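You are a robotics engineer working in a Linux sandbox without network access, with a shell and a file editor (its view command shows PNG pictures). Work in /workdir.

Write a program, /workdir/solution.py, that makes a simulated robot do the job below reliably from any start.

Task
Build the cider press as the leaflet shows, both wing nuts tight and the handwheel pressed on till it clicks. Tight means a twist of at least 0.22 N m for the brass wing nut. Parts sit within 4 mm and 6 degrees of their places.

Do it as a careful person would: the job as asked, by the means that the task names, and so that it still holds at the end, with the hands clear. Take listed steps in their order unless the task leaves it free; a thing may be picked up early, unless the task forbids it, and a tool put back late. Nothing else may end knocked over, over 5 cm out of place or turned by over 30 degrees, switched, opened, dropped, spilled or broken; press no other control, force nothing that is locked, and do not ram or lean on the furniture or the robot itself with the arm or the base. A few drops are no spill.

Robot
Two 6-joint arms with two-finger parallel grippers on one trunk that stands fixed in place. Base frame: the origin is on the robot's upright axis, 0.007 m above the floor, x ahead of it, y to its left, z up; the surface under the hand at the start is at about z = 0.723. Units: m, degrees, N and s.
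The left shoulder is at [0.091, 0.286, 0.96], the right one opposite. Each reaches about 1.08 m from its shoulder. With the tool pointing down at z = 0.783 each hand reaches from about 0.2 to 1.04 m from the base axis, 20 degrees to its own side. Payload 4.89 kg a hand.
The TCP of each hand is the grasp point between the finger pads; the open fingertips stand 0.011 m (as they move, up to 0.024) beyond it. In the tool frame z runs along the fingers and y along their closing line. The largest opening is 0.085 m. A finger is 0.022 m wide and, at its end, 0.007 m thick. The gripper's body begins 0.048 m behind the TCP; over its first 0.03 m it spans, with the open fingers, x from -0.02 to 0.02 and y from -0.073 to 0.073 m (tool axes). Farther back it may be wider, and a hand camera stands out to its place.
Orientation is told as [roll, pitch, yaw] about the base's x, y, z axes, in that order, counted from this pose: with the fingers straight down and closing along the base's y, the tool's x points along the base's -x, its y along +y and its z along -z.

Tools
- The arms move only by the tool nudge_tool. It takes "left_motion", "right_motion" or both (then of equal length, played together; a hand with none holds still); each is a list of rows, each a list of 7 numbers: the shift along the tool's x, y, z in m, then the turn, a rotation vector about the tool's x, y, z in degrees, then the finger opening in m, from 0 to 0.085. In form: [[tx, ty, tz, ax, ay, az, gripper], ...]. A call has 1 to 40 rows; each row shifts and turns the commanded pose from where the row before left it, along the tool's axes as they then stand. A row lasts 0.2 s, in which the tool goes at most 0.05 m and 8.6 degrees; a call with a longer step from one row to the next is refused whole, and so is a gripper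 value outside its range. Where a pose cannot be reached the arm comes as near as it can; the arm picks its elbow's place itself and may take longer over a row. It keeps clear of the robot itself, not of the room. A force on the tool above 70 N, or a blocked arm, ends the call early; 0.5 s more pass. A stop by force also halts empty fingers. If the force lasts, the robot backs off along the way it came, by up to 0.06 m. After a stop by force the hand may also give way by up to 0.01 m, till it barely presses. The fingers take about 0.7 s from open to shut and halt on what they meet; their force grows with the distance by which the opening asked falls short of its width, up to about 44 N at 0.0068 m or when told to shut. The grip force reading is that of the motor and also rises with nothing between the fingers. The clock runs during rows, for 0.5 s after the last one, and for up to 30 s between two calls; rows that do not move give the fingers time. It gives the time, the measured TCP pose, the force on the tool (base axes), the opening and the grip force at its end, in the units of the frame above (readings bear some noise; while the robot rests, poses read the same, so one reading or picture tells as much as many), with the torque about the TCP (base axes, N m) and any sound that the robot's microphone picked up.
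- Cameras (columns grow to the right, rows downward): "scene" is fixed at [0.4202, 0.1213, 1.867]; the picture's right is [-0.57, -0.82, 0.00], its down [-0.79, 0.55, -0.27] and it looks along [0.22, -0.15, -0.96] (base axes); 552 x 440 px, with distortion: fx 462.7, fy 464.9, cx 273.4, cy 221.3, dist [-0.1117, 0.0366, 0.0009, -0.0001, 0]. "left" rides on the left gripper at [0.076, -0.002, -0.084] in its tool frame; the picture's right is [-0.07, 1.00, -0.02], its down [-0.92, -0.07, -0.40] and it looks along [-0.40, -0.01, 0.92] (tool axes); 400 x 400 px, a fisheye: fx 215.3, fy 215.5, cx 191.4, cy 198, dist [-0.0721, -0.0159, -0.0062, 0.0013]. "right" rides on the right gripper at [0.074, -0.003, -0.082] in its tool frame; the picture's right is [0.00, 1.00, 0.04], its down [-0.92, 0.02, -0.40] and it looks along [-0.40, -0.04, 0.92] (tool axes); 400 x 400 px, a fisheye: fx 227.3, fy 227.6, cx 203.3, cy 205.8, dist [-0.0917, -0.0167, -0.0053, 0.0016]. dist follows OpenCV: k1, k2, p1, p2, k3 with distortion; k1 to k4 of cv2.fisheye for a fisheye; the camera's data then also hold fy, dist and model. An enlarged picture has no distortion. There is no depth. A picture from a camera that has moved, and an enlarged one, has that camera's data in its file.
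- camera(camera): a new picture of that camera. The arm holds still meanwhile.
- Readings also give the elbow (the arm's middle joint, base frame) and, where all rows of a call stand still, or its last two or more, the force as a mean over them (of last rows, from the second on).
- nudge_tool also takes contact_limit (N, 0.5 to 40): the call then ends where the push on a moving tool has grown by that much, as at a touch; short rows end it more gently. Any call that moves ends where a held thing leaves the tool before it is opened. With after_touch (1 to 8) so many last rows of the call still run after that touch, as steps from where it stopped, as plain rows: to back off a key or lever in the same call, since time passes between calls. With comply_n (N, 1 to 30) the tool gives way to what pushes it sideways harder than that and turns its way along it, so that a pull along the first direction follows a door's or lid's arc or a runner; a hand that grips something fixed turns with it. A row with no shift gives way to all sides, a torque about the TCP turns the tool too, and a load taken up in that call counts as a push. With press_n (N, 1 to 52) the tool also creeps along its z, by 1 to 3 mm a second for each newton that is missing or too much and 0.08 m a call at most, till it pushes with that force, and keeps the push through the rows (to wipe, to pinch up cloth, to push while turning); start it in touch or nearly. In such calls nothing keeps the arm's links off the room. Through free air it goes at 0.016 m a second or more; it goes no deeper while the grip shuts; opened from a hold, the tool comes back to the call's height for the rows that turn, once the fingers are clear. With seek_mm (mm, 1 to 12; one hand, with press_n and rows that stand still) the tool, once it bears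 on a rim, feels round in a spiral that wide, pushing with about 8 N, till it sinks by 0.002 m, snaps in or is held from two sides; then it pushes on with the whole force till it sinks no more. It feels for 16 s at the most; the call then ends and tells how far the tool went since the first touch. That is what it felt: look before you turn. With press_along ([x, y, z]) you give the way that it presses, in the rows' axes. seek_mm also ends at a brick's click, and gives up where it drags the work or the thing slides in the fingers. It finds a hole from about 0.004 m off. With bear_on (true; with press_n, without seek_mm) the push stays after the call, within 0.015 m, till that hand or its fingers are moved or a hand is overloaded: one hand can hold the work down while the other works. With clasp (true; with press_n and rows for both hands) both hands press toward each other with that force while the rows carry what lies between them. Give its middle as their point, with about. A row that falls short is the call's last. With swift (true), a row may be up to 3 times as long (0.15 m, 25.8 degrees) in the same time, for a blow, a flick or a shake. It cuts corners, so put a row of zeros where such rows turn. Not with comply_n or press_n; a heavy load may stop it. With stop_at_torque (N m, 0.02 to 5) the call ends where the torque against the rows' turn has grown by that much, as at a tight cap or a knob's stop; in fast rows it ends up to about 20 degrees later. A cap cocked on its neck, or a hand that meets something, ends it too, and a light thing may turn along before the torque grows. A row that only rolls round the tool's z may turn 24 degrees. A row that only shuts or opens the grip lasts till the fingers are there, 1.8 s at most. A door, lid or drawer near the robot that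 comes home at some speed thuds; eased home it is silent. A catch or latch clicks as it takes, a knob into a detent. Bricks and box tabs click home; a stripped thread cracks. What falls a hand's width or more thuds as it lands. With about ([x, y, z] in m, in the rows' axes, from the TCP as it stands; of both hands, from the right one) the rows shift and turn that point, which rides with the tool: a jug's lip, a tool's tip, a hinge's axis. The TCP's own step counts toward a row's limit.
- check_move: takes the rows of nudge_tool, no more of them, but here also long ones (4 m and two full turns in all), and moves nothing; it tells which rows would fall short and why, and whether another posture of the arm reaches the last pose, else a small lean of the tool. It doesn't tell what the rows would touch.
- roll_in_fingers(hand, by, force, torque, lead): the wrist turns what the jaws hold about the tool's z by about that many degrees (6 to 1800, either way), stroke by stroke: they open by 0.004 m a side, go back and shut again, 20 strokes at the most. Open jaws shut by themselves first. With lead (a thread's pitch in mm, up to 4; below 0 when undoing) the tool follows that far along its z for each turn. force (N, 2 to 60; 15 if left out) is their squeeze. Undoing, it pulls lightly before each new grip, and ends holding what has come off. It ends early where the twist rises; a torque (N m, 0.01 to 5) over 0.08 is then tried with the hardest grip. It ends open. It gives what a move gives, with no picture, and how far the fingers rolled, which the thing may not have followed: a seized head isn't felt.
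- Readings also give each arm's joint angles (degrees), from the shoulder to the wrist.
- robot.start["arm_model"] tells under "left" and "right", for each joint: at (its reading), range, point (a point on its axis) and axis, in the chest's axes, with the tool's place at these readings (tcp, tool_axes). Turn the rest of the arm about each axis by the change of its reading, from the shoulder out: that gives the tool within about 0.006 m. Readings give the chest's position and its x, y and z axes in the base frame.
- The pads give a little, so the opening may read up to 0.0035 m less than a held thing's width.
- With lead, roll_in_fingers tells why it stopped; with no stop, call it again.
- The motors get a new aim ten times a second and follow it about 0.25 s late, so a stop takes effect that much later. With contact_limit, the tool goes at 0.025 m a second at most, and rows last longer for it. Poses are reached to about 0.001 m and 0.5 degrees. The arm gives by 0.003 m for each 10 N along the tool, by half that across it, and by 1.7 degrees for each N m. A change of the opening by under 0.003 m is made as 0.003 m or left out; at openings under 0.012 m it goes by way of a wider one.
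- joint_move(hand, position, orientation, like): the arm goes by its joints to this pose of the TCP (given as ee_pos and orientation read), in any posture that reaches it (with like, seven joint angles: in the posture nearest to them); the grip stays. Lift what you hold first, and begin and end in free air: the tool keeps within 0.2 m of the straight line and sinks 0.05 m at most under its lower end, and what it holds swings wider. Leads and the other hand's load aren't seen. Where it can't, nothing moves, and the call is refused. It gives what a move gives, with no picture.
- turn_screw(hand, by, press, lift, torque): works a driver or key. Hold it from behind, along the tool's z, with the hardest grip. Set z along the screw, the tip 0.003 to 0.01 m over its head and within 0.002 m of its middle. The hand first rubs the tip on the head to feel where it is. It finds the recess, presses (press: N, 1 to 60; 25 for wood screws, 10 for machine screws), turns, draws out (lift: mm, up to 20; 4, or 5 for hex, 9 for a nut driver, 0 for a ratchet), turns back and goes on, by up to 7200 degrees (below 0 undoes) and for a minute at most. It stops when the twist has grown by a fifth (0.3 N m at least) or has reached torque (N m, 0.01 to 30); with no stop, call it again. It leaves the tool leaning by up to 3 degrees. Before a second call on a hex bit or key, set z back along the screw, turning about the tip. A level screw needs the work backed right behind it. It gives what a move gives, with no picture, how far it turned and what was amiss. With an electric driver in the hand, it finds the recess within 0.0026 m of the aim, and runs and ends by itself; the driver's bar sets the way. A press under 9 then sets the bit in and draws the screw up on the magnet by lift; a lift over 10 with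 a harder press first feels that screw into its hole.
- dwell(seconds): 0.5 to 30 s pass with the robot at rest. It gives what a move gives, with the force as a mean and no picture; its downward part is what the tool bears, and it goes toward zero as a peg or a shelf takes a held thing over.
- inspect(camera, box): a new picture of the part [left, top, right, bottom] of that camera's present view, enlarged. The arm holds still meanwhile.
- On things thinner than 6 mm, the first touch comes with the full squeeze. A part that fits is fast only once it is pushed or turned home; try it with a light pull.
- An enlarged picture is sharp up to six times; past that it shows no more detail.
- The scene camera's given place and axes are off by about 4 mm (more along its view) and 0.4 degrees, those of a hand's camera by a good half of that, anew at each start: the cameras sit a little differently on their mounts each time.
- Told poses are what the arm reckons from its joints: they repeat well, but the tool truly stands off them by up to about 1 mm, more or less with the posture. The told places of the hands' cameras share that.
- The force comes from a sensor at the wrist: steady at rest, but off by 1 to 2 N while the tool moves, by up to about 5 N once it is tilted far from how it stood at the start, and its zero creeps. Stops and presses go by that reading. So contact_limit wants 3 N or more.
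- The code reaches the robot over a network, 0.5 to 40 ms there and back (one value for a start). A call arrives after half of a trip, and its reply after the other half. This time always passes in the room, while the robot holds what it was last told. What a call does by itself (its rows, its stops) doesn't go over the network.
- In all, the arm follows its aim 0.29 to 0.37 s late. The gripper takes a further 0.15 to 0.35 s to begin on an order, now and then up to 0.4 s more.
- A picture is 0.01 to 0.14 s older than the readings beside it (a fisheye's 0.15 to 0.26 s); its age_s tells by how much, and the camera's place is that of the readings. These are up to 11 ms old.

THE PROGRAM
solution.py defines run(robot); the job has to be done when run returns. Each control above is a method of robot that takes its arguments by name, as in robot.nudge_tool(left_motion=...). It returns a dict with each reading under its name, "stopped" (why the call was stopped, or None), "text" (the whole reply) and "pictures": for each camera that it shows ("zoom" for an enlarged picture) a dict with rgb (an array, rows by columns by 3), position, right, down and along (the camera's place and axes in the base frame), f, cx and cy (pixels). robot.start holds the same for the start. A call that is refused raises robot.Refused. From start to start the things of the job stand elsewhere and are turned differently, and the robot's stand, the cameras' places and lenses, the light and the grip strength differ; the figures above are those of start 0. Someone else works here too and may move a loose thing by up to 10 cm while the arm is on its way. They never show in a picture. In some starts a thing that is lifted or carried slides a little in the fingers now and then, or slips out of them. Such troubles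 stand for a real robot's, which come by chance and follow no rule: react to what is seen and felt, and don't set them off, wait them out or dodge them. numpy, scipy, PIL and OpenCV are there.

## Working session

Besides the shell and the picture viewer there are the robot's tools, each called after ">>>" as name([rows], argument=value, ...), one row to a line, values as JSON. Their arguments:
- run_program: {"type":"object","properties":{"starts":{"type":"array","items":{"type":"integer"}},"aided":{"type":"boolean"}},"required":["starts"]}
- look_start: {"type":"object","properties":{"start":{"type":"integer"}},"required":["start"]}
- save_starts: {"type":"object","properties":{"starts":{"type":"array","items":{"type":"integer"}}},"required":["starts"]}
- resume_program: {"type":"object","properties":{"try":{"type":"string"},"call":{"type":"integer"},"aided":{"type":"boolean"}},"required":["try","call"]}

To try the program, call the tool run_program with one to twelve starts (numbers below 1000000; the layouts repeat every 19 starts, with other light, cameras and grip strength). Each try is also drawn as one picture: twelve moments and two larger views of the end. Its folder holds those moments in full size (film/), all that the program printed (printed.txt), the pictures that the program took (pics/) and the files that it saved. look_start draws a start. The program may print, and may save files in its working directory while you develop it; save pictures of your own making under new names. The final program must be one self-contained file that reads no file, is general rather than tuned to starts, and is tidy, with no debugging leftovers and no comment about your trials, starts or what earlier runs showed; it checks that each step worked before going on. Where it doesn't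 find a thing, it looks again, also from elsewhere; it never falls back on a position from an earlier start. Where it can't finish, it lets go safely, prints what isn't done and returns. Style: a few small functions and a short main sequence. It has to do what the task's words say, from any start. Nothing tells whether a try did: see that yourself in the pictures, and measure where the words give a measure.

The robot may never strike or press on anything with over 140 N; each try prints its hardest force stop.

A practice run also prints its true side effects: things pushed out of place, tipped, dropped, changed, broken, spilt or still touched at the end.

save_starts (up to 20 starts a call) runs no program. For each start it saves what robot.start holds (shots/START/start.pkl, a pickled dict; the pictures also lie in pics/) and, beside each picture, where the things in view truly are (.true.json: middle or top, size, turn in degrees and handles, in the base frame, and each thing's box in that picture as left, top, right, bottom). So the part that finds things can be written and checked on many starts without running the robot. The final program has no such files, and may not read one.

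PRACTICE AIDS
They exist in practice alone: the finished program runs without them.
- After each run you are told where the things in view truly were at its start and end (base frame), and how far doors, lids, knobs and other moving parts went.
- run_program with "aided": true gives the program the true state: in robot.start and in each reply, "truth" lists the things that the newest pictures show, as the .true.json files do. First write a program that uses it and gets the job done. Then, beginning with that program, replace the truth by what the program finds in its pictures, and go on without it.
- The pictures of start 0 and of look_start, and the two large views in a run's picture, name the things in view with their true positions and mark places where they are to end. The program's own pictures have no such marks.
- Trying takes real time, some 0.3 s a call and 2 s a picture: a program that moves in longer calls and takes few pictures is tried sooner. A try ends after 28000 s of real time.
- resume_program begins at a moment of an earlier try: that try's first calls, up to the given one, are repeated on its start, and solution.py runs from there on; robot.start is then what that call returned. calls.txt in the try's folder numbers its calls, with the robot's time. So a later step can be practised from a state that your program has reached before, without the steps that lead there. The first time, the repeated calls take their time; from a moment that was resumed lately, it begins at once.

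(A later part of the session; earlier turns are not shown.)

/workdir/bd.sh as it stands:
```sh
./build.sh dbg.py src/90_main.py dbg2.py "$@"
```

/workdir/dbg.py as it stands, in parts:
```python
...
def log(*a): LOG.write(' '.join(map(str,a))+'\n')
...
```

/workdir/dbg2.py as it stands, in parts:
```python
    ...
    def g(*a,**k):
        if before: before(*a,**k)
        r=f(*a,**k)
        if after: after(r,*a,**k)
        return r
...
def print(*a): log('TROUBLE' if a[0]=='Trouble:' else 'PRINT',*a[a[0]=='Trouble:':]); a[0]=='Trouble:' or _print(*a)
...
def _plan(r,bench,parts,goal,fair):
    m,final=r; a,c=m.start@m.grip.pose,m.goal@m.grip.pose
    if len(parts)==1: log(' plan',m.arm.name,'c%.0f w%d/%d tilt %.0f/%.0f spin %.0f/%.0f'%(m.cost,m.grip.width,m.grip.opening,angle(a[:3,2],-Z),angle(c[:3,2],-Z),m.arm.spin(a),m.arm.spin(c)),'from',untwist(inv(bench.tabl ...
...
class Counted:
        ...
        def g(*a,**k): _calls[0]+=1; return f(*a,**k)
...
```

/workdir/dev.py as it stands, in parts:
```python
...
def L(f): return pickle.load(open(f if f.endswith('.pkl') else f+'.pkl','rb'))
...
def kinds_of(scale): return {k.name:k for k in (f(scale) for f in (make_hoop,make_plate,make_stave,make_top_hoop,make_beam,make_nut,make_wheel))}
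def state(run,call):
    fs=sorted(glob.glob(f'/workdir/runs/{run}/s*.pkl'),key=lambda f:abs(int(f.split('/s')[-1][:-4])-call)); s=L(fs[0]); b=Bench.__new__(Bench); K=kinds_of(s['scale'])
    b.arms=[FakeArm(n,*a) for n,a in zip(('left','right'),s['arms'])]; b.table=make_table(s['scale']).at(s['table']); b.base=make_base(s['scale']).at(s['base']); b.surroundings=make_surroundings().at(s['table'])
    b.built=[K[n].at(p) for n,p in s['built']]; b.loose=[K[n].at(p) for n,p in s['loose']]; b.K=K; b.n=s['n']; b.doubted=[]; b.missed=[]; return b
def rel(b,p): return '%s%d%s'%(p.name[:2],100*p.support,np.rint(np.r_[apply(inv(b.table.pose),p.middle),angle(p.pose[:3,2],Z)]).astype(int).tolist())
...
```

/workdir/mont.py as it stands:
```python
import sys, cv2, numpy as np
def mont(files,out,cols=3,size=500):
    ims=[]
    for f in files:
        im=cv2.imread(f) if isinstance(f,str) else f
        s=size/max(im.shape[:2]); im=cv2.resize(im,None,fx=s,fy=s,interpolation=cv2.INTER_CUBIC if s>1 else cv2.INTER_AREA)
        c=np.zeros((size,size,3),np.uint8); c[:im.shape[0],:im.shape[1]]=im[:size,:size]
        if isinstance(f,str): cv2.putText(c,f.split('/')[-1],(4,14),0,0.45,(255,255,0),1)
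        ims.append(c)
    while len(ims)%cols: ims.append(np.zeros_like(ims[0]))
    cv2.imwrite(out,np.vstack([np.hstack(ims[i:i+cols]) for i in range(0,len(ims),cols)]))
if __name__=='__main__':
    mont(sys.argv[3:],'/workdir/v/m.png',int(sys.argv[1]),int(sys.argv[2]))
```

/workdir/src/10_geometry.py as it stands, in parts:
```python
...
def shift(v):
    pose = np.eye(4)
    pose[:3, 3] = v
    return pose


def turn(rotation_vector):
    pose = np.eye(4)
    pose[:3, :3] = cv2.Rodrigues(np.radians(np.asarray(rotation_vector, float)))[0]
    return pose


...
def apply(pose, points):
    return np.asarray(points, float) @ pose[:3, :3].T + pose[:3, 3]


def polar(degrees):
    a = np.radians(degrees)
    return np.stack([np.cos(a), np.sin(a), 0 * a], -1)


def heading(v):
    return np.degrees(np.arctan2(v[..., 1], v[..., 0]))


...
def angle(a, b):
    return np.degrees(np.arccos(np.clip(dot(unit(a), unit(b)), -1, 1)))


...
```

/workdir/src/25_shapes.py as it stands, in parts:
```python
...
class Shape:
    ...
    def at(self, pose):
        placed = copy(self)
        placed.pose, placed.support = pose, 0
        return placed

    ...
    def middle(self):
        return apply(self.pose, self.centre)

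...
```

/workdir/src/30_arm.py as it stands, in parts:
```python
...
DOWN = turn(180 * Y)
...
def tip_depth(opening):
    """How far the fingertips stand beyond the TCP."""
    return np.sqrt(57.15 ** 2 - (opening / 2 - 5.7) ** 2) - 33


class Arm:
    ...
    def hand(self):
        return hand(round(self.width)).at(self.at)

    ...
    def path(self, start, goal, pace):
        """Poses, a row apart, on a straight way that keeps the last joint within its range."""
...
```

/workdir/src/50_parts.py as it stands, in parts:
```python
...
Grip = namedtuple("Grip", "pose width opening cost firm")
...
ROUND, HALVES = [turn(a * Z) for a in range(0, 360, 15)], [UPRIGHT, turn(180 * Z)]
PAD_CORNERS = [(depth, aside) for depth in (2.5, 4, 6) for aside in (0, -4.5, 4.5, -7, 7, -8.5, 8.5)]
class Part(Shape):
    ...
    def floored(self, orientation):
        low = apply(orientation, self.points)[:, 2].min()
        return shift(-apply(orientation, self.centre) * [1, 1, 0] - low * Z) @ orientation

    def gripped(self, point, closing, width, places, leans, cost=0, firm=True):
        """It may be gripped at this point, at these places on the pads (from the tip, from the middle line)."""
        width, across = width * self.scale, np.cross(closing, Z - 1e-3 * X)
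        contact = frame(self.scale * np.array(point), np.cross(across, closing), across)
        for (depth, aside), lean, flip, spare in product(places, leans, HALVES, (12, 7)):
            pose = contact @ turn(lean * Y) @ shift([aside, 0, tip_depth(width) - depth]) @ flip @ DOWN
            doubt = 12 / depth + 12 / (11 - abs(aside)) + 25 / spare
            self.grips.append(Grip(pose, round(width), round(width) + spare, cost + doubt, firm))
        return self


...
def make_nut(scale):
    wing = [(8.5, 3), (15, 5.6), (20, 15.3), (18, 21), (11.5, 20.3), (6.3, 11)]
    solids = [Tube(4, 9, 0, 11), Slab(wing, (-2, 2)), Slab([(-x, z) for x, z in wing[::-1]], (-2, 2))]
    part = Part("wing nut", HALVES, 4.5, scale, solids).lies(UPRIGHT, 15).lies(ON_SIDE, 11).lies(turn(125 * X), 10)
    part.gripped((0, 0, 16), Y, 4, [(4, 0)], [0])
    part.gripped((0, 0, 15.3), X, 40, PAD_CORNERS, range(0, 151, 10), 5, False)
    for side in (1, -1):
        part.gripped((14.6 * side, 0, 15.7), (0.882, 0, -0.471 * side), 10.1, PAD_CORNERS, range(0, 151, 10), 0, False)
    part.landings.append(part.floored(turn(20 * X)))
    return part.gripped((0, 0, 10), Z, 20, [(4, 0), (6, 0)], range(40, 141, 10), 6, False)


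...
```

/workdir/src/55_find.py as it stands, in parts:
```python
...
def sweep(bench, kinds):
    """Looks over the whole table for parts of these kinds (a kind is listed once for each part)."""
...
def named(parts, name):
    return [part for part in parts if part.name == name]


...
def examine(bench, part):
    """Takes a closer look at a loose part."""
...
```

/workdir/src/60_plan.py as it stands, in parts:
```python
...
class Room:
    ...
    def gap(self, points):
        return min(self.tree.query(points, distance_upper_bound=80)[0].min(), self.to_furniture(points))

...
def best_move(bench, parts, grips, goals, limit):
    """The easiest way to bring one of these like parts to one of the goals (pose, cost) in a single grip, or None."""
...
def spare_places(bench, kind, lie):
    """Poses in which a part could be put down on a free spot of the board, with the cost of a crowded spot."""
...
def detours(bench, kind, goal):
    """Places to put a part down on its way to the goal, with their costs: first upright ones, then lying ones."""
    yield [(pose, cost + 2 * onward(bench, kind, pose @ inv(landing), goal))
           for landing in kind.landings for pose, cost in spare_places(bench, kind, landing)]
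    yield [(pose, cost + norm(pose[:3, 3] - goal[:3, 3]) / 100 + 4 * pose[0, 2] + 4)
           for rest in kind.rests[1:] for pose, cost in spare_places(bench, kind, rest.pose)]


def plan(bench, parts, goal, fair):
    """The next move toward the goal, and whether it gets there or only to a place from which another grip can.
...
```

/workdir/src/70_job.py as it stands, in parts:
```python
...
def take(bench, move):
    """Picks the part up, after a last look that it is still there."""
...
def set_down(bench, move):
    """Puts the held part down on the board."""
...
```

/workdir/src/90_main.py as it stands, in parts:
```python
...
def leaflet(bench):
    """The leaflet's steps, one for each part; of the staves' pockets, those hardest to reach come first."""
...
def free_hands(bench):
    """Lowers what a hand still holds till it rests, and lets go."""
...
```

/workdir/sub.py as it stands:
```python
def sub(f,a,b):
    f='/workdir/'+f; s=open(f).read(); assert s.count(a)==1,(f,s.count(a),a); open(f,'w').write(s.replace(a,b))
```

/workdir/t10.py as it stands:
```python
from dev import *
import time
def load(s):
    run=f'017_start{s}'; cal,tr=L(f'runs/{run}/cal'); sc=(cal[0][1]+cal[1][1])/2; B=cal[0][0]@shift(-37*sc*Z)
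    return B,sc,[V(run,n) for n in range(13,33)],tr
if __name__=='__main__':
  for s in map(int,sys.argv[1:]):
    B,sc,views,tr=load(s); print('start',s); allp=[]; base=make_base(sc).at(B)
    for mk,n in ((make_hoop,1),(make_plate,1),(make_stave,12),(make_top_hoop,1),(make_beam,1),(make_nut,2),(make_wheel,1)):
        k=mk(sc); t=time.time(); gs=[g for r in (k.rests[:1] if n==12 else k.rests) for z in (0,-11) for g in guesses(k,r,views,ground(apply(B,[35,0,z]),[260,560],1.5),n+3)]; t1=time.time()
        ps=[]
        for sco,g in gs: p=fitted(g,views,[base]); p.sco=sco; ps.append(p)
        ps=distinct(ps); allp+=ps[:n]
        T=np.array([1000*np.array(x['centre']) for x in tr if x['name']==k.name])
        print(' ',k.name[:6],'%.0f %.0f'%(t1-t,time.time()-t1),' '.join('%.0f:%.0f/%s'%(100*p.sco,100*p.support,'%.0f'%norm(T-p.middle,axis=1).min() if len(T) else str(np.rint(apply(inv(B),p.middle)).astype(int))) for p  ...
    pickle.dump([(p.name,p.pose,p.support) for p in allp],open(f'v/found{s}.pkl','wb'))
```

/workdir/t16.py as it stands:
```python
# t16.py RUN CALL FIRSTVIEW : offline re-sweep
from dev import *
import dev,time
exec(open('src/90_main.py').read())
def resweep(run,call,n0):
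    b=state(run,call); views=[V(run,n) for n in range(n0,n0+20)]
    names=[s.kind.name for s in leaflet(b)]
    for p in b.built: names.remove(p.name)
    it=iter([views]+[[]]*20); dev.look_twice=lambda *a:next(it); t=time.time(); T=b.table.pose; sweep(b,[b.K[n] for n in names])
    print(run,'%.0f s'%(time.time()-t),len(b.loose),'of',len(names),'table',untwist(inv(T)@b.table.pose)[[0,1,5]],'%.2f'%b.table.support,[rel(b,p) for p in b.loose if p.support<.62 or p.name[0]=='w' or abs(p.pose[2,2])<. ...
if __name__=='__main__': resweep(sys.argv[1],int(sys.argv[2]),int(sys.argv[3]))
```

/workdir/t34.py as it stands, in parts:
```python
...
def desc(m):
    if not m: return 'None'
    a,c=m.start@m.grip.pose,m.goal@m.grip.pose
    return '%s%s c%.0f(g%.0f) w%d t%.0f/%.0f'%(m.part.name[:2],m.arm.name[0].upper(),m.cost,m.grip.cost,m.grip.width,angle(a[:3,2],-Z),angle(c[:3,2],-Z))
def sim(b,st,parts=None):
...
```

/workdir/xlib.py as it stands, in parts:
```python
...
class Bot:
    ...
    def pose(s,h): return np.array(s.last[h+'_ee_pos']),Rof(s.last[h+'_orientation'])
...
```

View /workdir/v/m.png

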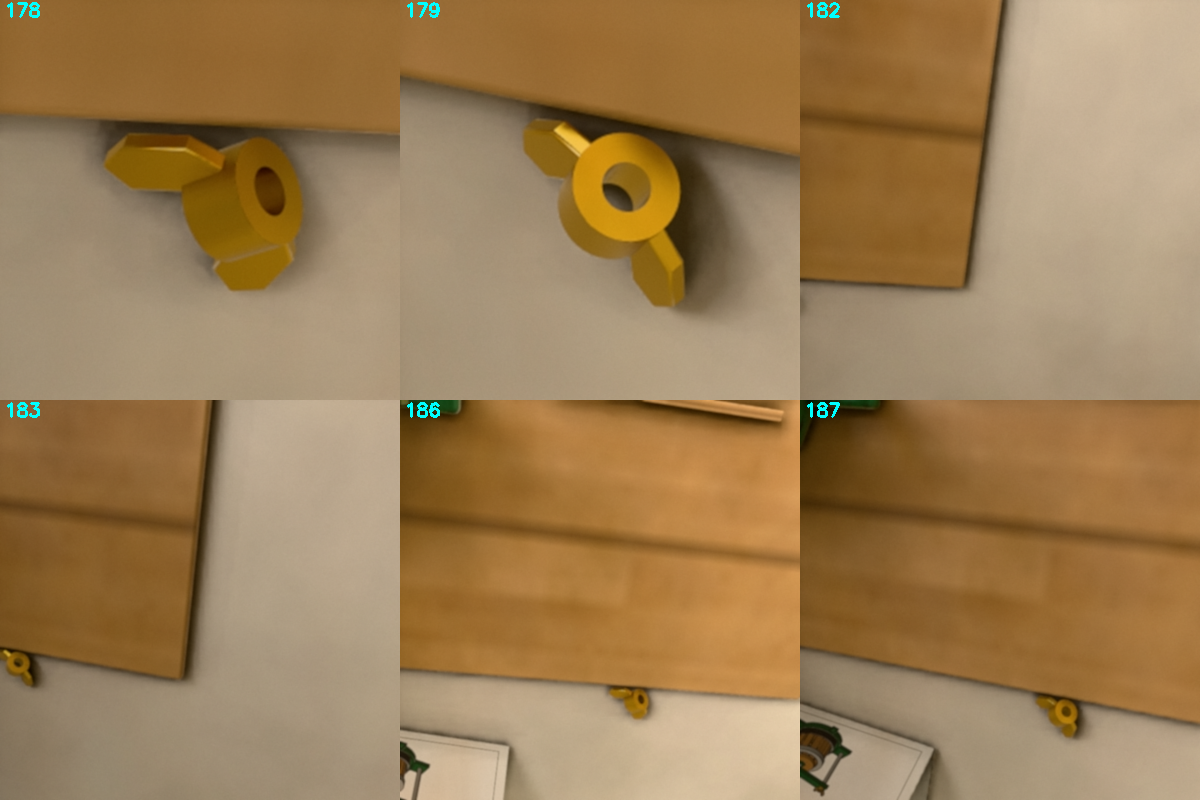

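```bash
cd /workdir && grep -h SWEEP runs/0{19,20,21,22}*/log.txt | awk '$2==13' | grep -o "wi[0-9]*\[[^]]*\]" | tr '\n' ' '; python3 - <<'EOF'
from dev import *
import t10
for s in (1,2,3,4,6,9,10,13,18,26):
    B=t10.load(s)[0]; K=make_nut(1)
    print(s,[(apply(inv(B),K.at(p).middle).round().astype(int).tolist(),int(angle(p[:3,2],Z))) for n,p in L(f'v/loose{s}') if n=='wing nut'],end=' ')
EOF
cat > t36.py <<'EOF'
from t34 import *
rng=np.random.default_rng(1)
def cases(n):
    rng=np.random.default_rng(1)
    runs=[('022_start107',422),('022_start109',440),('022_start110',420),('021_start102',420),('022_start108',420)]
    for i in range(n):
        b=state(*runs[i%5]); K=b.K['wing nut']; b.loose=[q for q in b.loose if q.name=='handwheel']; S=b.base.scale
        lie=K.floored(turn(rng.uniform(0,360)*Z)@(turn(125*X) if i%3==0 else turn(90*X)@turn(26*Z)))
        side=rng.integers(4); y=rng.choice([-1,1])
        p,d=[((260,y*rng.uniform(150,400),-12*S),-X),((-160,y*rng.uniform(150,400),-12*S),X),((rng.uniform(-100,150),y*480,-12*S),-y*Y),((50,y*rng.uniform(180,330),0),-X)][side]
        q=K.at(b.table.pose@shift(p)@lie); g=rng.uniform(0,4)
        while b.table.gap(q.cloud+.5*Z).min()>0: q=K.at(b.table.pose@shift(d*.5)@inv(b.table.pose)@q.pose)
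        q=K.at(b.table.pose@shift(-d*(g+.5))@inv(b.table.pose)@q.pose); b.loose.append(q)
        yield i,b,q,['back','front','side','rail'][side]
if __name__=='__main__':
  for i,b,q,w in cases(40):
    goal=b.base.pose@leaflet(b)[16].seat
    try: m,f=plan(b,[q],goal,35); r=desc(m)
    except Trouble: r='FAIL'
    print(i,w,rel(b,q)[3:],r,end=' ;; ',flush=True)
EOF
OMP_NUM_THREADS=1 timeout 570 python3 t36.py
```

```text
wi68[-133, 260, -2, 4] wi80[-69, -448, -5, 123] wi78[-54, 442, -2, 90] wi57[19, -180, 8, 91] wi69[63, -177, 8, 92] wi63[-11, 390, 8, 89] wi53[-42, 438, -1, 91] wi72[180, -201, 7, 94] wi61[-79, -357, 7, 89] wi62[-109, 261, 11, 91] wi74[-93, 446, -3, 90] wi74[-62, -402, 7, 88] wi53[20, -180, 7, 88] wi74[-53, 443, -3, 89] wi64[-10, -408, 8, 87] wi68[-122, 168, 2, 76] wi59[-14, -360, 8, 92] wi61[224, 283, -5, 125] wi59[191, 227, 8, 91] wi69[-129, -380, -4, 88] wi58[-124, 306, -4, 90] wi66[40, -437, -4, 91] wi72[1, -371, 8, 89] wi78[-83, 421, 8, 89] 1 [([-37, -408, 6], 88), ([-104, 355, 7], 89)] 2 [([-112, 420, -1], 83), ([-126, -278, -3], 91)] 3 [([-113, 381, 7], 88), ([-121, -198, 7], 105)] 4 [([-10, 391, 6], 89), ([64, -177, 8], 91)] 6 [([-45, 437, -2], 91), ([180, -199, 10], 111)] 9 [([-115, 351, 7], 90), ([-113, -316, 8], 94)] 10 [([-54, 443, -2], 88), ([20, -180, 9], 89)] 13 [([-130, -381, -2], 90), ([189, 226, 7], 89)] 18 [([-36, -444, -4], 90), ([-128, 392, -2], 1)] 26 [([-105, 261, 7], 91), ([-75, -357, 8], 88)] 0 rail [28, 243, 8, 125] wiL c92(g15) w41 t45/60 ;; 1 side [35, 437, -1, 90] wiL c23(g7) w10 t24/53 ;; 2 back [221, -184, -1, 90] wiR c38(g9) w10 t56/40 ;; 3 front [-124, -390, -4, 125] wiR c30(g12) w39 t5/5 ;; 4 front [-120, 179, -1, 90] FAIL ;; 5 front [-132, -265, -1, 90] wiL c27(g7) w10 t24/53 ;; 6 rail [25, -293, 8, 125] wiR c134(g15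) w40 t45/60 ;; 7 back [222, 347, -1, 90] wiL c43(g9) w10 t26/70 ;; 8 side [-31, 421, -1, 90] wiL c99(g12) w10 t43/31 ;; 9 front [-131, 204, -4, 125] wiL c37(g15) w40 t65/40 ;; 10 back [223, -374, -1, 90] wiR c28(g7) w10 t39/20 ;; 11 rail [24, 295, 11, 90] wiL c22(g7) w10 t24/53 ;; 12 front [-132, -191, -4, 125] wiL c42(g15) w41 t65/40 ;; 13 side [5, -426, -1, 90] wiR c23(g7) w10 t26/0 ;; 14 back [218, 313, -1, 90] FAIL ;; 15 rail [18, 219, 8, 125] wiL c133(g14) w41 t35/70 ;; 16 rail [17, 243, 11, 90] wiL c22(g7) w10 t24/53 ;; 17 back [217, 360, -1, 90] FAIL ;; 18 back [215, -221, -4, 125] FAIL ;; 19 back [217, 340, -1, 90] wiL c115(g10) w10 t26/70 ;; 20 back [223, -203, -1, 90] wiR c40(g7) w10 t26/70 ;; 21 rail [19, 224, 8, 125] wiL c22(g13) w40 t5/5 ;; 22 rail [19, 306, 11, 90] wiL c21(g7) w10 t28/45 ;; 23 back [219, 323, -1, 90] wiL c29(g12) w20 t36/10 ;; 24 back [218, 340, -4, 125] wiL c23(g13) w40 t5/5 ;; 25 back [217, -273, -1, 90] wiR c130(g9) w10 t43/31 ;; 26 front [-123, 226, -1, 90] FAIL ;; 27 back [227, 308, -4, 125] FAIL ;; 28 rail [20, -238, 10, 90] wiR c21(g6) w10 t26/0 ;; 29 front [-129, 300, -1, 90] wiL c21(g7) w10 t28/45 ;; 30 rail [21, 272, 8, 125] wiL c124(g12) w41 t45/60 ;; 31 front [-120, 190, -1, 90] FAIL ;; 32 side [-89, 450, -1, 90] wiL c22(g6) w10 t43/31 ;; 33 front [-132, -389, -4, 125] FAIL ;; 34 rail [25, -270, 11, 90] wiL c28(g7) w10 t24/53 ;; 35 rail [15, -271, 11, 90] wiR c26(g7) w10 t28/45 ;; 36 side [-95, 434, -4, 125] wiL c132(g13) w40 t35/70 ;; 37 back [218, -371, -1, 90] FAIL ;; 38 side [-67, 431, -1, 90] wiL c32(g13) w10 t43/31 ;; 39 front [-128, -382, -4, 125] FAIL ;; 
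```

```bash
cd /workdir && cat > t37.py <<'EOF'
from t36 import *
def extra(K,which):
    P=copy(K); P.grips=[]
    if which=='L':
        P.gripped((0, 0, 15.3), X, 40, PAD_CORNERS, range(160, 181, 10), 5, False)
        for side in (1,-1): P.gripped((14.6 * side, 0, 15.7), (0.882, 0, -0.471 * side), 10.1, PAD_CORNERS, range(160, 181, 10), 0, False)
    if which=='A':
        for a in range(0,180,15): P.gripped((0,0,2),polar(a),18,[(d,s) for d in (1.5,3,6) for s in (0,-9.5,9.5,-7,7)],range(0,181,15),0,False)
    if which=='C':
        for side in (1,-1): P.gripped((1.2*side,0,14),(0.889,0,0.458*side),36.4,PAD_CORNERS,range(0,181,10),5,False)
    if which=='B':
        P.gripped((14.6,0,15.7),Y,4,PAD_CORNERS,range(-180,180,15),0,False)
    if which=='Z':
        P.gripped((0,0,5.5),Z,11,PAD_CORNERS,range(0,181,10),0,False)
        P.gripped((15,0,13.2),Z,15.3,PAD_CORNERS,range(-180,180,15),3,False)
    n=len(P.grips); P.grips=[g for g in P.grips if hand(g.width+2).at(g.pose).gap(K.points).min()>0]
    return P.grips
for i,b,q,w in cases(40):
    if i not in (0,4,6,8,14,15,17,18,19,25,26,27,30,31,33,36,37,39): continue
    goal=b.base.pose@leaflet(b)[16].seat; up,ly=detours(b,q,goal); out=[]
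    for k in 'LACBZ':
        m=best_move(b,[q],extra(q,k),up+ly,120); out.append(k+(' -' if not m else '%.0f'%m.cost))
    print(i,w,rel(b,q)[3:],*out,flush=True)
EOF
OMP_NUM_THREADS=1 timeout 575 python3 t37.py
```

```text
0 rail [28, 243, 8, 125] L - A22 C - B - Z103
4 front [-120, 179, -1, 90] L - A28 C117 B - Z25
6 rail [25, -293, 8, 125] L - A31 C - B - Z -
8 side [-31, 421, -1, 90] L - A31 C - B - Z26
14 back [218, 313, -1, 90] L - A - C - B - Z30
15 rail [18, 219, 8, 125] L - A28 C - B - Z104
17 back [217, 360, -1, 90] L - A - C - B - Z25
18 back [215, -221, -4, 125] L - A - C - B - Z -
19 back [217, 340, -1, 90] L - A25 C119 B - Z25
25 back [217, -273, -1, 90] L - A - C - B - Z29
26 front [-123, 226, -1, 90] L - A26 C117 B - Z24
27 back [227, 308, -4, 125] L - A22 C - B - Z -
30 rail [21, 272, 8, 125] L110 A27 C - B - Z -
31 front [-120, 190, -1, 90] L - A26 C117 B - Z25
33 front [-132, -389, -4, 125] L - A33 C - B - Z -
36 side [-95, 434, -4, 125] L - A27 C - B - Z113
37 back [218, -371, -1, 90] L - A - C - B - Z65
39 front [-128, -382, -4, 125] L - A33 C - B - Z118
```

```bash
cd /workdir && python3 - <<'EOF'
from dev import *
import time,collections
for k in kinds_of(1.0).values():
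    bad=[g for g in k.grips if hand(g.width+2).at(g.pose).gap(k.points).min()<=0]
    print(k.name,len(k.grips),len(bad),collections.Counter((g.width,round(angle(g.pose[:3,2],-Z))) for g in bad).most_common(20))
K=make_nut(1.)
for nm,args in (('hubZ',((0,0,5.5),Z,11,PAD_CORNERS,range(0,181,10))),('hubZ2',((0,6.5,5.5),Z,11,PAD_CORNERS,range(-180,181,10))),('wingZ',((15,0,13.2),Z,15.3,PAD_CORNERS,range(-180,180,15)))):
    P=copy(K); P.grips=[]; P.gripped(*args); ok=[g for g in P.grips if hand(g.width+2).at(g.pose).gap(K.points).min()>0]
    print(nm,len(P.grips),len(ok),collections.Counter(round(heading(g.pose[:3,2])) for g in ok).most_common(30))
EOF
```

```text
black foot hoop 104 24 [((3, 50), 8), ((3, 40), 8), ((3, 30), 8)]
drain plate 132 12 [((15, 50), 8), ((15, 40), 4)]
oak stave 2296 0 []
steel top hoop 88 36 [((17, 50), 16), ((17, 40), 12), ((17, 30), 8)]
screw beam 1236 0 []
wing nut 4124 1444 [((10, 125), 168), ((10, 133), 168), ((10, 140), 168), ((10, 116), 132), ((10, 108), 108), ((10, 72), 96), ((10, 81), 96), ((10, 90), 96), ((10, 99), 96), ((10, 64), 88), ((10, 47), 80), ((10, 55), 80), ((10, 40), 36), ((10, 34), 16), ((20, 90), 16)]
handwheel 104 0 []
hubZ 1596 32 [(130, 8), (50, 8), (140, 8), (40, 8)]
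hubZ2 3108 680 [(-90, 56), (-100, 36), (-80, 36), (-70, 36), (-60, 36), (-50, 36), (-40, 36), (-30, 36), (-20, 36), (-160, 36), (-150, 36), (-140, 36), (-130, 36), (-120, 36), (-110, 36), (180, 36), (-10, 24), (0, 24), (-170, 24), (-180, 12)]
wingZ 2016 180 [(-165, 28), (165, 28), (180, 14), (-180, 14), (-105, 12), (-90, 12), (-75, 12), (75, 12), (90, 12), (105, 12), (-150, 4), (-135, 4), (-120, 4), (120, 4), (135, 4), (150, 4)]
```

```bash
cd /workdir && cat > t37.py <<'EOF'
from t36 import *
from functools import cache
def extra(K,which):
    P=copy(K); P.grips=[]
    if which=='A':
        for a in range(0,180,20): P.gripped((0,0,2),polar(a),18,[(d,s) for d in (2,5) for s in (0,-9,9)],range(0,181,15),0,False)
    if which=='B':
        for a in range(50,131,20): P.gripped((0,0,8),polar(a),18,[(d,s) for d in (2,5) for s in (0,-9,9)],range(0,181,15),0,False)
    if which=='H':
        P.gripped((0,6.5,5.5),Z,11,PAD_CORNERS,range(-180,180,15),0,False)
    if which=='W':
        P.gripped((15,0,13),Z,16,PAD_CORNERS,range(-180,180,10),3,False)
    P.grips=[g for g in P.grips if hand(g.width+3).at(g.pose).gap(K.points).min()>0]
    return P.grips
for i,b,q,w in cases(40):
    if i not in (0,4,6,8,14,15,17,18,19,25,26,27,30,31,33,36,37,39): continue
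    goal=b.base.pose@leaflet(b)[16].seat; up,ly=detours(b,q,goal); out=[]
    for k in 'ABHW':
        m=best_move(b,[q],extra(q,k),up+ly,120); out.append(k+(' -' if not m else '%.0f'%m.cost+'u'*int(m.goal[2,2]>.5)))
    print(i,w,rel(b,q)[3:],*out,flush=True)
b=state('022_start107',573); q=named(b.loose,'wing nut')[0]; goal=b.base.pose@leaflet(b)[16].seat; up,ly=detours(b,q,goal)
print([desc(best_move(b,[q],extra(q,k),up+ly,120)) for k in 'ABHW'])
EOF
OMP_NUM_THREADS=1 timeout 575 python3 t37.py
```

```text
0 rail [28, 243, 8, 125] A22 B - H17 W -
4 front [-120, 179, -1, 90] A28 B - H19 W22
6 rail [25, -293, 8, 125] A29 B - H26 W -
8 side [-31, 421, -1, 90] A40 B - H19 W24
14 back [218, 313, -1, 90] A - B - H21 W24
15 rail [18, 219, 8, 125] A24 B - H18 W -
17 back [217, 360, -1, 90] A - B - H16 W24
18 back [215, -221, -4, 125] A - B - H - W -
19 back [217, 340, -1, 90] A25 B - H19 W23
25 back [217, -273, -1, 90] A - B - H27 W31
26 front [-123, 226, -1, 90] A25 B - H20 W22
27 back [227, 308, -4, 125] A21 B - H19 W -
30 rail [21, 272, 8, 125] A24 B - H18 W -
31 front [-120, 190, -1, 90] A26 B - H20 W22
33 front [-132, -389, -4, 125] A32 B - H24 W -
36 side [-95, 434, -4, 125] A27 B - H16 W -
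37 back [218, -371, -1, 90] A - B - H31 W38
39 front [-128, -382, -4, 125] A33 B - H25 W -
['wiL c42(g14) w19 t55/55', 'None', 'None', 'None']
```

```bash
cd /workdir && cat > /tmp/p3.py <<'EOF'
import sys; sys.path.insert(0,'/workdir')
from sub import sub
sub('src/50_parts.py','''        for (depth, aside), lean, flip, spare in product(places, leans, HALVES, (12, 7)):
            pose = contact @ turn(lean * Y) @ shift([aside, 0, tip_depth(width) - depth]) @ flip @ DOWN
            doubt = 12 / depth + 12 / (11 - abs(aside)) + 25 / spare
            self.grips.append(Grip(pose, round(width), round(width) + spare, cost + doubt, firm))
        return self
''','''        for (depth, aside), lean in product(places, leans):
            pose = contact @ turn(lean * Y) @ shift([aside, 0, tip_depth(width) - depth]) @ DOWN
            doubt = cost + 12 / depth + 12 / (11 - abs(aside))
            if hand(width + 3).at(pose).gap(self.points).min() > 0:
                self.grips += [Grip(pose @ flip, width, width + spare, doubt + 25 / spare, firm)
                               for flip, spare in product(HALVES, (12, 7))]
        return self
''')
sub('src/50_parts.py','width, across = width * self.scale,','width, across = round(width * self.scale),')
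sub('src/50_parts.py','''    part.landings.append(part.floored(turn(20 * X)))
    return part.gripped((0, 0, 10), Z, 20, [(4, 0), (6, 0)], range(40, 141, 10), 6, False)
''','''    for a in range(0, 180, 20):
        part.gripped((0, 0, 2), polar(a), 18, list(product((2, 5), (0, -9, 9))), range(0, 181, 15), 10, False)
    part.landings.append(part.floored(turn(20 * X)))
    return part.gripped((0, 6.5, 5.5), Z, 11, PAD_CORNERS, range(-180, 180, 15), 3, False)
''')
EOF
python3 /tmp/p3.py && python3 - <<'EOF'
from dev import *
import time
for s in (.97,1.0,1.03):
    t=time.time(); print([(k.name,len(k.grips),max(round(angle(g.pose[:3,2],-Z)) for g in k.grips)) for k in kinds_of(s).values()],time.time()-t)
EOF
cat > e10.py <<'EOF'
def build(bench,steps):
    sweep(bench,[s.kind for s in steps]); K=steps[16].kind; goal=bench.base.pose@steps[16].seat
    sets={'H':[g for g in K.grips if abs(g.pose[2,1])>.99],'A':[g for g in K.grips if 17<=g.width<=19]}
    nuts=sorted(named(bench.loose,'wing nut'),key=lambda p:-p.middle[0])
    for nut in nuts:
        for k in 'AHHAAHA':
            try:
                log('STEP',k); nut=examine(bench,nut)
                places=spare_places(bench,K,K.rests[2 if k=='H' else 1].pose)+spare_places(bench,K,K.landings[1])
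                m=best_move(bench,[nut],sets[k],places,60)
                if not m: log('none'); continue
                _plan((m,False),bench,[nut],goal,0); take(bench,m); bench.loose.remove(nut); set_down(bench,m); nut=bench.loose[-1]
            except Trouble as t:
                log('TROUBLE',t); free_hands(bench)
                if nut not in bench.loose or 'where it was' in str(t): break
EOF
./bd.sh e10.py; OMP_NUM_THREADS=1 python3 t12.py 1 2 3 4 6 9 10 13 18 26 | sed 's/| [0-9]* //g' | cut -c1-330
```

```text
[('black foot hoop', 80, 20), ('drain plate', 128, 50), ('oak stave', 2296, 90), ('steel top hoop', 72, 40), ('screw beam', 1236, 60), ('wing nut', 4176, 180), ('handwheel', 104, 60)] 0.4312152862548828
[('black foot hoop', 80, 20), ('drain plate', 132, 50), ('oak stave', 2296, 90), ('steel top hoop', 80, 50), ('screw beam', 1236, 60), ('wing nut', 4184, 180), ('handwheel', 104, 60)] 0.39179205894470215
[('black foot hoop', 80, 20), ('drain plate', 124, 50), ('oak stave', 2296, 90), ('steel top hoop', 80, 50), ('screw beam', 1236, 60), ('wing nut', 4256, 180), ('handwheel', 104, 60)] 0.3951394557952881
1 [777. 173.] 25 | oaL c12 w10 t0/0 | wiL c25 w10 t51/27 REST 3s | wiL c30 w10 t11/61 REST 2s | haR c13 w56 t17/20
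2 [812.  67.] blL c12 w3 t7/0 | oaR c22 w9 t20/20 7s | scL c24 w15 t20/20 | wiL c26 w10 t7/61 REST 2s | wiR c16 w11 t6/15 REST 21s | wiR c23 w10 t10/61 REST 2s | 25
3 [749.  76.] 25 | oaR c13 w10 t0/0 | oaR c15 w10 t0/0 2s | oaL c16 w10 t5/5 2s | oaL c12 w21 t0/0 REST 14s | wiL c20 w10 t33/37 REST | wiR c25 w10 t62/31 REST 3s
4 [798.  31.] blL c12 w3 t7/0 | scL c22 w15 t20/20 | wiL c24 w10 t18/53 REST 2s | wiR c24 w10 t17/61 REST | 25
6 [764. -45.] 25 | scR c14 w27 t20/20 | wiL c26 w10 t16/61 REST 2s | wiL c14 w4 t0/0 | wiR c47 w41 t23/70 REST 14s | wiR c17 w41 t0/0 REST | 25
9 [776.  78.] 25 | oaR c13 w10 t0/0 | scR c16 w27 t30/30 | wiL c26 w10 t11/61 REST 5s | wiR c22 w10 t34/45 REST 3s | 25
10 [770. -61.] 25 | scR c12 w26 t10/10 | wiR c28 w10 t9/61 REST 2s | wiL c31 w10 t18/53 REST 3s | 25
13 [732. 116.] 45 | oaL c12 w10 t0/0 2s | oaL c12 w10 t0/0 2s | oaL c16 w10 t0/0 4s | oaR c16 w21 t0/0 REST 22s | wiL c25 w10 t12/61 REST | wiL c30 w10 t18/61 REST 3s | 25
18 [800. -25.] blL c12 w3 t7/0 | scR c26 w15 t25/25 | wiL c15 w40 t1/0 REST | wiR c26 w40 t21/50 REST 3s | 25
26 [817.  66.] 25 | scL c31 w15 t30/30 | wiL c26 w10 t22/53 REST | wiR c23 w10 t16/53 REST 2s
```

>>> run_program(starts=[107,109])

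```text
start 107: the program ran to its end; ended at 424 s after 175 calls; force stops 0; side effects: none; picture: runs/025_start107/film.png
truly, at the start (base frame, m): drain plate middle [0.853, 0.143, 0.753], turned -72.0 degrees; black foot hoop middle [0.863, 0.389, 0.756], turned 38.0 degrees; steel top hoop middle [0.863, -0.379, 0.748], turned 17.0 degrees; screw beam middle [0.921, -0.046, 0.785], turned -90.0 degrees; oak stave middle [0.694, 0.178, 0.791], turned 86.0 degrees; oak stave middle [0.698, 0.245, 0.791], turned 87.0 degrees; oak stave middle [0.701, 0.289, 0.791], turned 86.0 degrees; oak stave middle [0.734, 0.158, 0.791], turned -92.0 degrees; oak stave middle [0.756, 0.226, 0.791], turned 86.0 degrees; oak stave middle [0.76, 0.285, 0.791], turned 86.0 degrees; oak stave middle [0.646, -0.228, 0.791], turned 99.0 degrees; oak stave middle [0.664, -0.273, 0.791], turned -93.0 degrees; oak stave middle [0.639, -0.361, 0.791], turned 93.0 degrees; oak stave middle [0.726, -0.236, 0.791], turned 88.0 degrees; oak stave middle [0.739, -0.293, 0.791], turned 87.0 degrees; oak stave middle [0.698, -0.343, 0.791], turned 102.0 degrees
truly, at the end (base frame, m): drain plate middle [0.853, 0.143, 0.753], turned -72.0 degrees; black foot hoop middle [0.863, 0.389, 0.756], turned 38.0 degrees; steel top hoop middle [0.863, -0.379, 0.748], turned 17.0 degrees; screw beam middle [0.921, -0.046, 0.785], turned -90.0 degrees; oak stave middle [0.694, 0.178, 0.791], turned 86.0 degrees; oak stave middle [0.698, 0.245, 0.791], turned 87.0 degrees; oak stave middle [0.701, 0.289, 0.791], turned 86.0 degrees; oak stave middle [0.734, 0.158, 0.791], turned -92.0 degrees; oak stave middle [0.756, 0.226, 0.791], turned 86.0 degrees; oak stave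 middle [0.76, 0.285, 0.791], turned 86.0 degrees; oak stave middle [0.646, -0.228, 0.791], turned 99.0 degrees; oak stave middle [0.664, -0.273, 0.791], turned -93.0 degrees; oak stave middle [0.639, -0.361, 0.791], turned 93.0 degrees; oak stave middle [0.726, -0.236, 0.791], turned 88.0 degrees; oak stave middle [0.739, -0.293, 0.791], turned 87.0 degrees; oak stave middle [0.698, -0.343, 0.791], turned 102.0 degrees
Not done: black foot hoop, drain plate, oak stave, oak stave, oak stave, oak stave, oak stave, oak stave, oak stave, oak stave, oak stave, oak stave, oak stave, oak stave, steel top hoop, screw beam, wing nut, wing nut, handwheel

start 109: the program ran to its end; ended at 471 s after 191 calls; force stops 0; side effects: none; picture: runs/025_start109/film.png
truly, at the start (base frame, m): drain plate middle [0.923, 0.386, 0.749], turned -127.0 degrees; black foot hoop middle [0.861, 0.616, 0.749], turned 163.0 degrees; steel top hoop middle [1.041, -0.209, 0.742], turned -171.0 degrees; screw beam middle [0.991, 0.195, 0.78], turned 122.0 degrees; oak stave middle [0.772, 0.345, 0.786], turned -85.0 degrees; oak stave middle [0.77, 0.402, 0.786], turned 114.0 degrees; oak stave middle [0.721, 0.469, 0.786], turned 87.0 degrees; oak stave middle [0.811, 0.359, 0.786], turned 95.0 degrees; oak stave middle [0.806, 0.417, 0.786], turned 95.0 degrees; oak stave middle [0.782, 0.482, 0.786], turned -80.0 degrees; oak stave middle [0.792, -0.037, 0.786], turned 95.0 degrees; oak stave middle [0.776, -0.091, 0.786], turned 98.0 degrees; oak stave middle [0.803, -0.174, 0.786], turned 90.0 degrees; oak stave middle [0.849, -0.031, 0.786], turned 95.0 degrees; oak stave middle [0.854, -0.089, 0.786], turned 95.0 degrees; oak stave middle [0.834,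 -0.152, 0.786], turned -69.0 degrees
truly, at the end (base frame, m): drain plate middle [0.923, 0.386, 0.749], turned -127.0 degrees; black foot hoop middle [0.861, 0.616, 0.749], turned 163.0 degrees; steel top hoop middle [1.041, -0.209, 0.742], turned -171.0 degrees; screw beam middle [0.991, 0.195, 0.78], turned 122.0 degrees; oak stave middle [0.772, 0.345, 0.786], turned -85.0 degrees; oak stave middle [0.77, 0.402, 0.786], turned 114.0 degrees; oak stave middle [0.721, 0.469, 0.786], turned 87.0 degrees; oak stave middle [0.811, 0.359, 0.786], turned 95.0 degrees; oak stave middle [0.806, 0.417, 0.786], turned 95.0 degrees; oak stave middle [0.782, 0.482, 0.786], turned -80.0 degrees; oak stave middle [0.792, -0.037, 0.786], turned 95.0 degrees; oak stave middle [0.776, -0.091, 0.786], turned 98.0 degrees; oak stave middle [0.803, -0.174, 0.786], turned 90.0 degrees; oak stave middle [0.849, -0.031, 0.786], turned 95.0 degrees; oak stave middle [0.854, -0.089, 0.786], turned 95.0 degrees; oak stave middle [0.834, -0.152, 0.786], turned -69.0 degrees
Not done: black foot hoop, drain plate, oak stave, oak stave, oak stave, oak stave, oak stave, oak stave, oak stave, oak stave, oak stave, oak stave, oak stave, oak stave, steel top hoop, screw beam, wing nut, wing nut, handwheel
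```

```bash
cd /workdir && for s in 107 109; do grep -v "fit \|base sup" runs/025_start$s/log.txt | sed -e 's/ from .*\] \[/ to [/' -e 's/#[0-9]* \[[^]]*\]//' -e 's/F \[.*Tz [^ ]*//' -e 's/spin [^ ]*//' | tr -s ' ' | awk '/^STEP/{printf "\n"} {printf "%s |", $0}' | cut -c1-230; done
```

```text
SWEEP 13 19 of 19 wi57[-14, -360, 8, 92] wi62[224, 283, -6, 126] oa50[-67, 321, 48, 0] oa57[-9, 321, 49, 1] oa59[-89, -199, 51, 0] oa59[-29, -310, 51, 0] bl59[87, 431, 13, 1] oa60[-10, -201, 51, 2] |
STEP A | exam 33 sup 0.91 [0.6 0.9 0.9] tilt 124 |none |
STEP H | exam 35 sup 0.90 [-0.1 -0.3 -0.4] tilt 125 |none |
STEP H | exam 37 sup 0.90 [-0. 0.3 0.1] tilt 125 |none |
STEP A | exam 39 sup 0.90 [-0.1 -0.2 -0.1] tilt 124 |none |
STEP A | exam 41 sup 0.91 [ 0.2 -0.1 0.1] tilt 124 |none |
STEP H | exam 43 sup 0.91 [-0.3 0.1 0.5] tilt 124 |none |
STEP A | exam 45 sup 0.89 [ 0.1 0. -0.4] tilt 125 |none |
STEP A | exam 47 sup 0.89 [ 0.3 -0. -0.1] tilt 90 | plan right c47 w19/26 tilt 1/20 to [-80. 132. 9. -76. 58. -58.] | mv take r dz 0.3 w 17.3  | mv set_down r dz 3.5 w 17.3 touch  |
STEP H | exam 50 sup 0.83 [ 2. 3.3 -1.9] tilt 90 |none |
STEP H | exam 52 sup 0.81 [-0.1 -0. 0.1] tilt 90 | plan left c28 w11/23 tilt 9/45 to [ 139. 268. 14. 83. -108. -56.] | mv take l dz 0.4 w 11.9  | mv set_down l dz 3.5 w 11.9 touch  |
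STEP A | exam 55 sup 0.86 [ 0.6 -0.2 -1.3] tilt 124 | plan left c35 w19/31 tilt 34/0 to [-80. 132. 9. -76. 58. -58.] | mv take l dz 0.3 w 18.4  | mv set_down l dz 1.9 w 18.4  |
STEP A | exam 58 sup 0.86 [ 2.1 3.5 -2. ] tilt 90 | plan left c35 w19/26 tilt 3/20 to [120. 267. 9. -76. 58. -58.] | mv take l dz -0.2 w 17.5  | mv set_down l dz 2.4 w 17.5 touch  |
STEP H | exam 61 sup 0.80 [ 0.7 3.1 -1.6] tilt 90 | plan left c27 w11/23 tilt 20/35 to [-64. 141. 14. 117. -49. -25.] | mv take l dz -0.1 w 11.9  | mv set_down l dz 2.9 w 11.6 touch  |
STEP A | exam 64 sup 0.78 [ 0.9 -1. -0.3] tilt 124 | plan left c29 w19/31 tilt 34/0 to [140. 267. 9. -76. -58. 58.] | mv take l dz 0.6 w 18.4  | mv set_down l dz 3.7 w 18.4 touch  |PRINT Not done: black foot hoop, drain plate, oak
SWEEP 13 19 of 19 wi53[40, -434, -4, 90] wi58[-124, 308, -3, 90] bl53[66, 449, 11, 7] oa56[-35, -315, 51, 0] oa59[-49, 187, 51, 0] oa61[-46, 244, 50, 0] |
STEP A | exam 33 sup 0.90 [ 0.5 0.4 -0.1] tilt 89 |none |
STEP H | exam 35 sup 0.90 [-0.5 0.7 1.5] tilt 90 | plan right c30 w11/23 tilt 10/45 to [ 63. -322. 14. 124. 16. 9.] | mv take r dz 0.1 w 11.6  | mv set_down r dz 4.3 w 11.6 touch  |
STEP H | exam 38 sup 0.92 [ 0.6 1.4 -0.2] tilt 125 | plan right c42 w11/18 tilt 37/38 to [ -64. -129. 14. 117. -49. -25.] | mv take r dz 0.2 w 11.6  | mv set_down r dz 3.9 w 11.6 touch  |
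STEP A | exam 41 sup 0.86 [ 0.5 0.6 -0.9] tilt 124 |none |
STEP A | exam 43 sup 0.87 [-0.1 -0.1 0.2] tilt 124 |none |
STEP H | exam 45 sup 0.87 [-0.1 0.1 0.1] tilt 124 | plan right c31 w11/18 tilt 37/38 to [ 63. -322. 14. 124. 16. 9.] | mv take r dz -0.2 w 11.6  | mv set_down r dz 3.1 w 11.6 touch  |
STEP A | exam 48 sup 0.90 [-0.7 -1.1 -0.6] tilt 125 | plan right c54 w18/25 tilt 39/20 to [ 72. -233. 9. -42. -101. 101.] | mv take r dz 0.8 w 16.8  | mv set_down r dz 3.4 w 16.8 touch  |
STEP A | exam 51 sup 0.86 [ 0.2 0.2 -0.4] tilt 89 |none |
STEP H | exam 53 sup 0.86 [0. 0. 0.3] tilt 89 | plan left c34 w11/23 tilt 8/38 to [ 59. 336. 14. 117. 49. 25.] | mv take l dz -0.2 w 11.6  | mv set_down l dz 3.2 w 11.6 touch  |
STEP H | exam 56 sup 0.91 [ 0.3 -0.3 -0.4] tilt 125 | plan left c42 w11/18 tilt 37/38 to [ -64. -129. 14. 117. -49. -25.] | mv take l dz 0.2 w 11.6  | mv set_down l dz 3.8 w 11.6 touch  |
STEP A | exam 59 sup 0.87 [ 0.5 0.3 -0.9] tilt 124 |none |
STEP A | exam 61 sup 0.87 [ 0.3 0. -0.2] tilt 125 |none |
STEP H | exam 63 sup 0.85 [-0.1 0. -0.1] tilt 124 | plan right c32 w11/18 tilt 37/38 to [ 63. -322. 14. 124. 16. 9.] | mv take r dz 0.2 w 11.6  | mv set_down r dz 3.5 w 11.6 touch  |
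STEP A | exam 66 sup 0.91 [-0.4 -1.8 -0.5] tilt 125 | plan right c54 w18/25 tilt 39/20 to [ -60. -132. 9. -62. -80. 80.] | mv take r dz 0.6 w 17.2  | mv set_down r dz 3.4 w 17.2 touch  |PRINT Not done: black foot hoop, drain plate
```

```bash
cd /workdir && for f in runs/0{18,19,20,21,22,25}*/log.txt; do echo "$(dirname $f | cut -c6-) takes $(grep -c 'mv take' $f) drops: $(awk '/^STEP/{s=$2} /mv take/{n++} /^TROUBLE.*left the tool|slipped out/{printf "step%s/take%d ",s,n}' $f) slides: $(awk '/^STEP/{s=$2} /  meas/{gsub(/[\[\]]/," "); if ($10>2.5) printf "%s:%s ",s,$10}' $f)"; done
```

```text
018_start0 takes 32 drops:  slides: 
018_start9 takes 4 drops: step1/take4  slides: 
019_start0 takes 7 drops: step1/take3 step1/take6  slides: 0:5.5 
019_start10 takes 8 drops:  slides: 
019_start26 takes 0 drops:  slides: 
019_start4 takes 7 drops:  slides: 
020_start101 takes 0 drops:  slides: 
020_start102 takes 0 drops:  slides: 
020_start103 takes 0 drops:  slides: 
020_start104 takes 0 drops:  slides: 
021_start101 takes 17 drops: step8/take9 step9/take12  slides: 
021_start102 takes 23 drops:  slides: 17:2.9 
021_start103 takes 27 drops: step5/take7 step7/take10  slides: 
022_start105 takes 38 drops: step10/take11 step13/take16  slides: 
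022_start106 takes 0 drops:  slides: 
022_start107 takes 19 drops:  slides: 
022_start108 takes 25 drops:  slides: 
022_start109 takes 86 drops:  slides: 
022_start110 takes 24 drops:  slides: 
025_start107 takes 6 drops:  slides: 
025_start109 takes 8 drops:  slides: 
```

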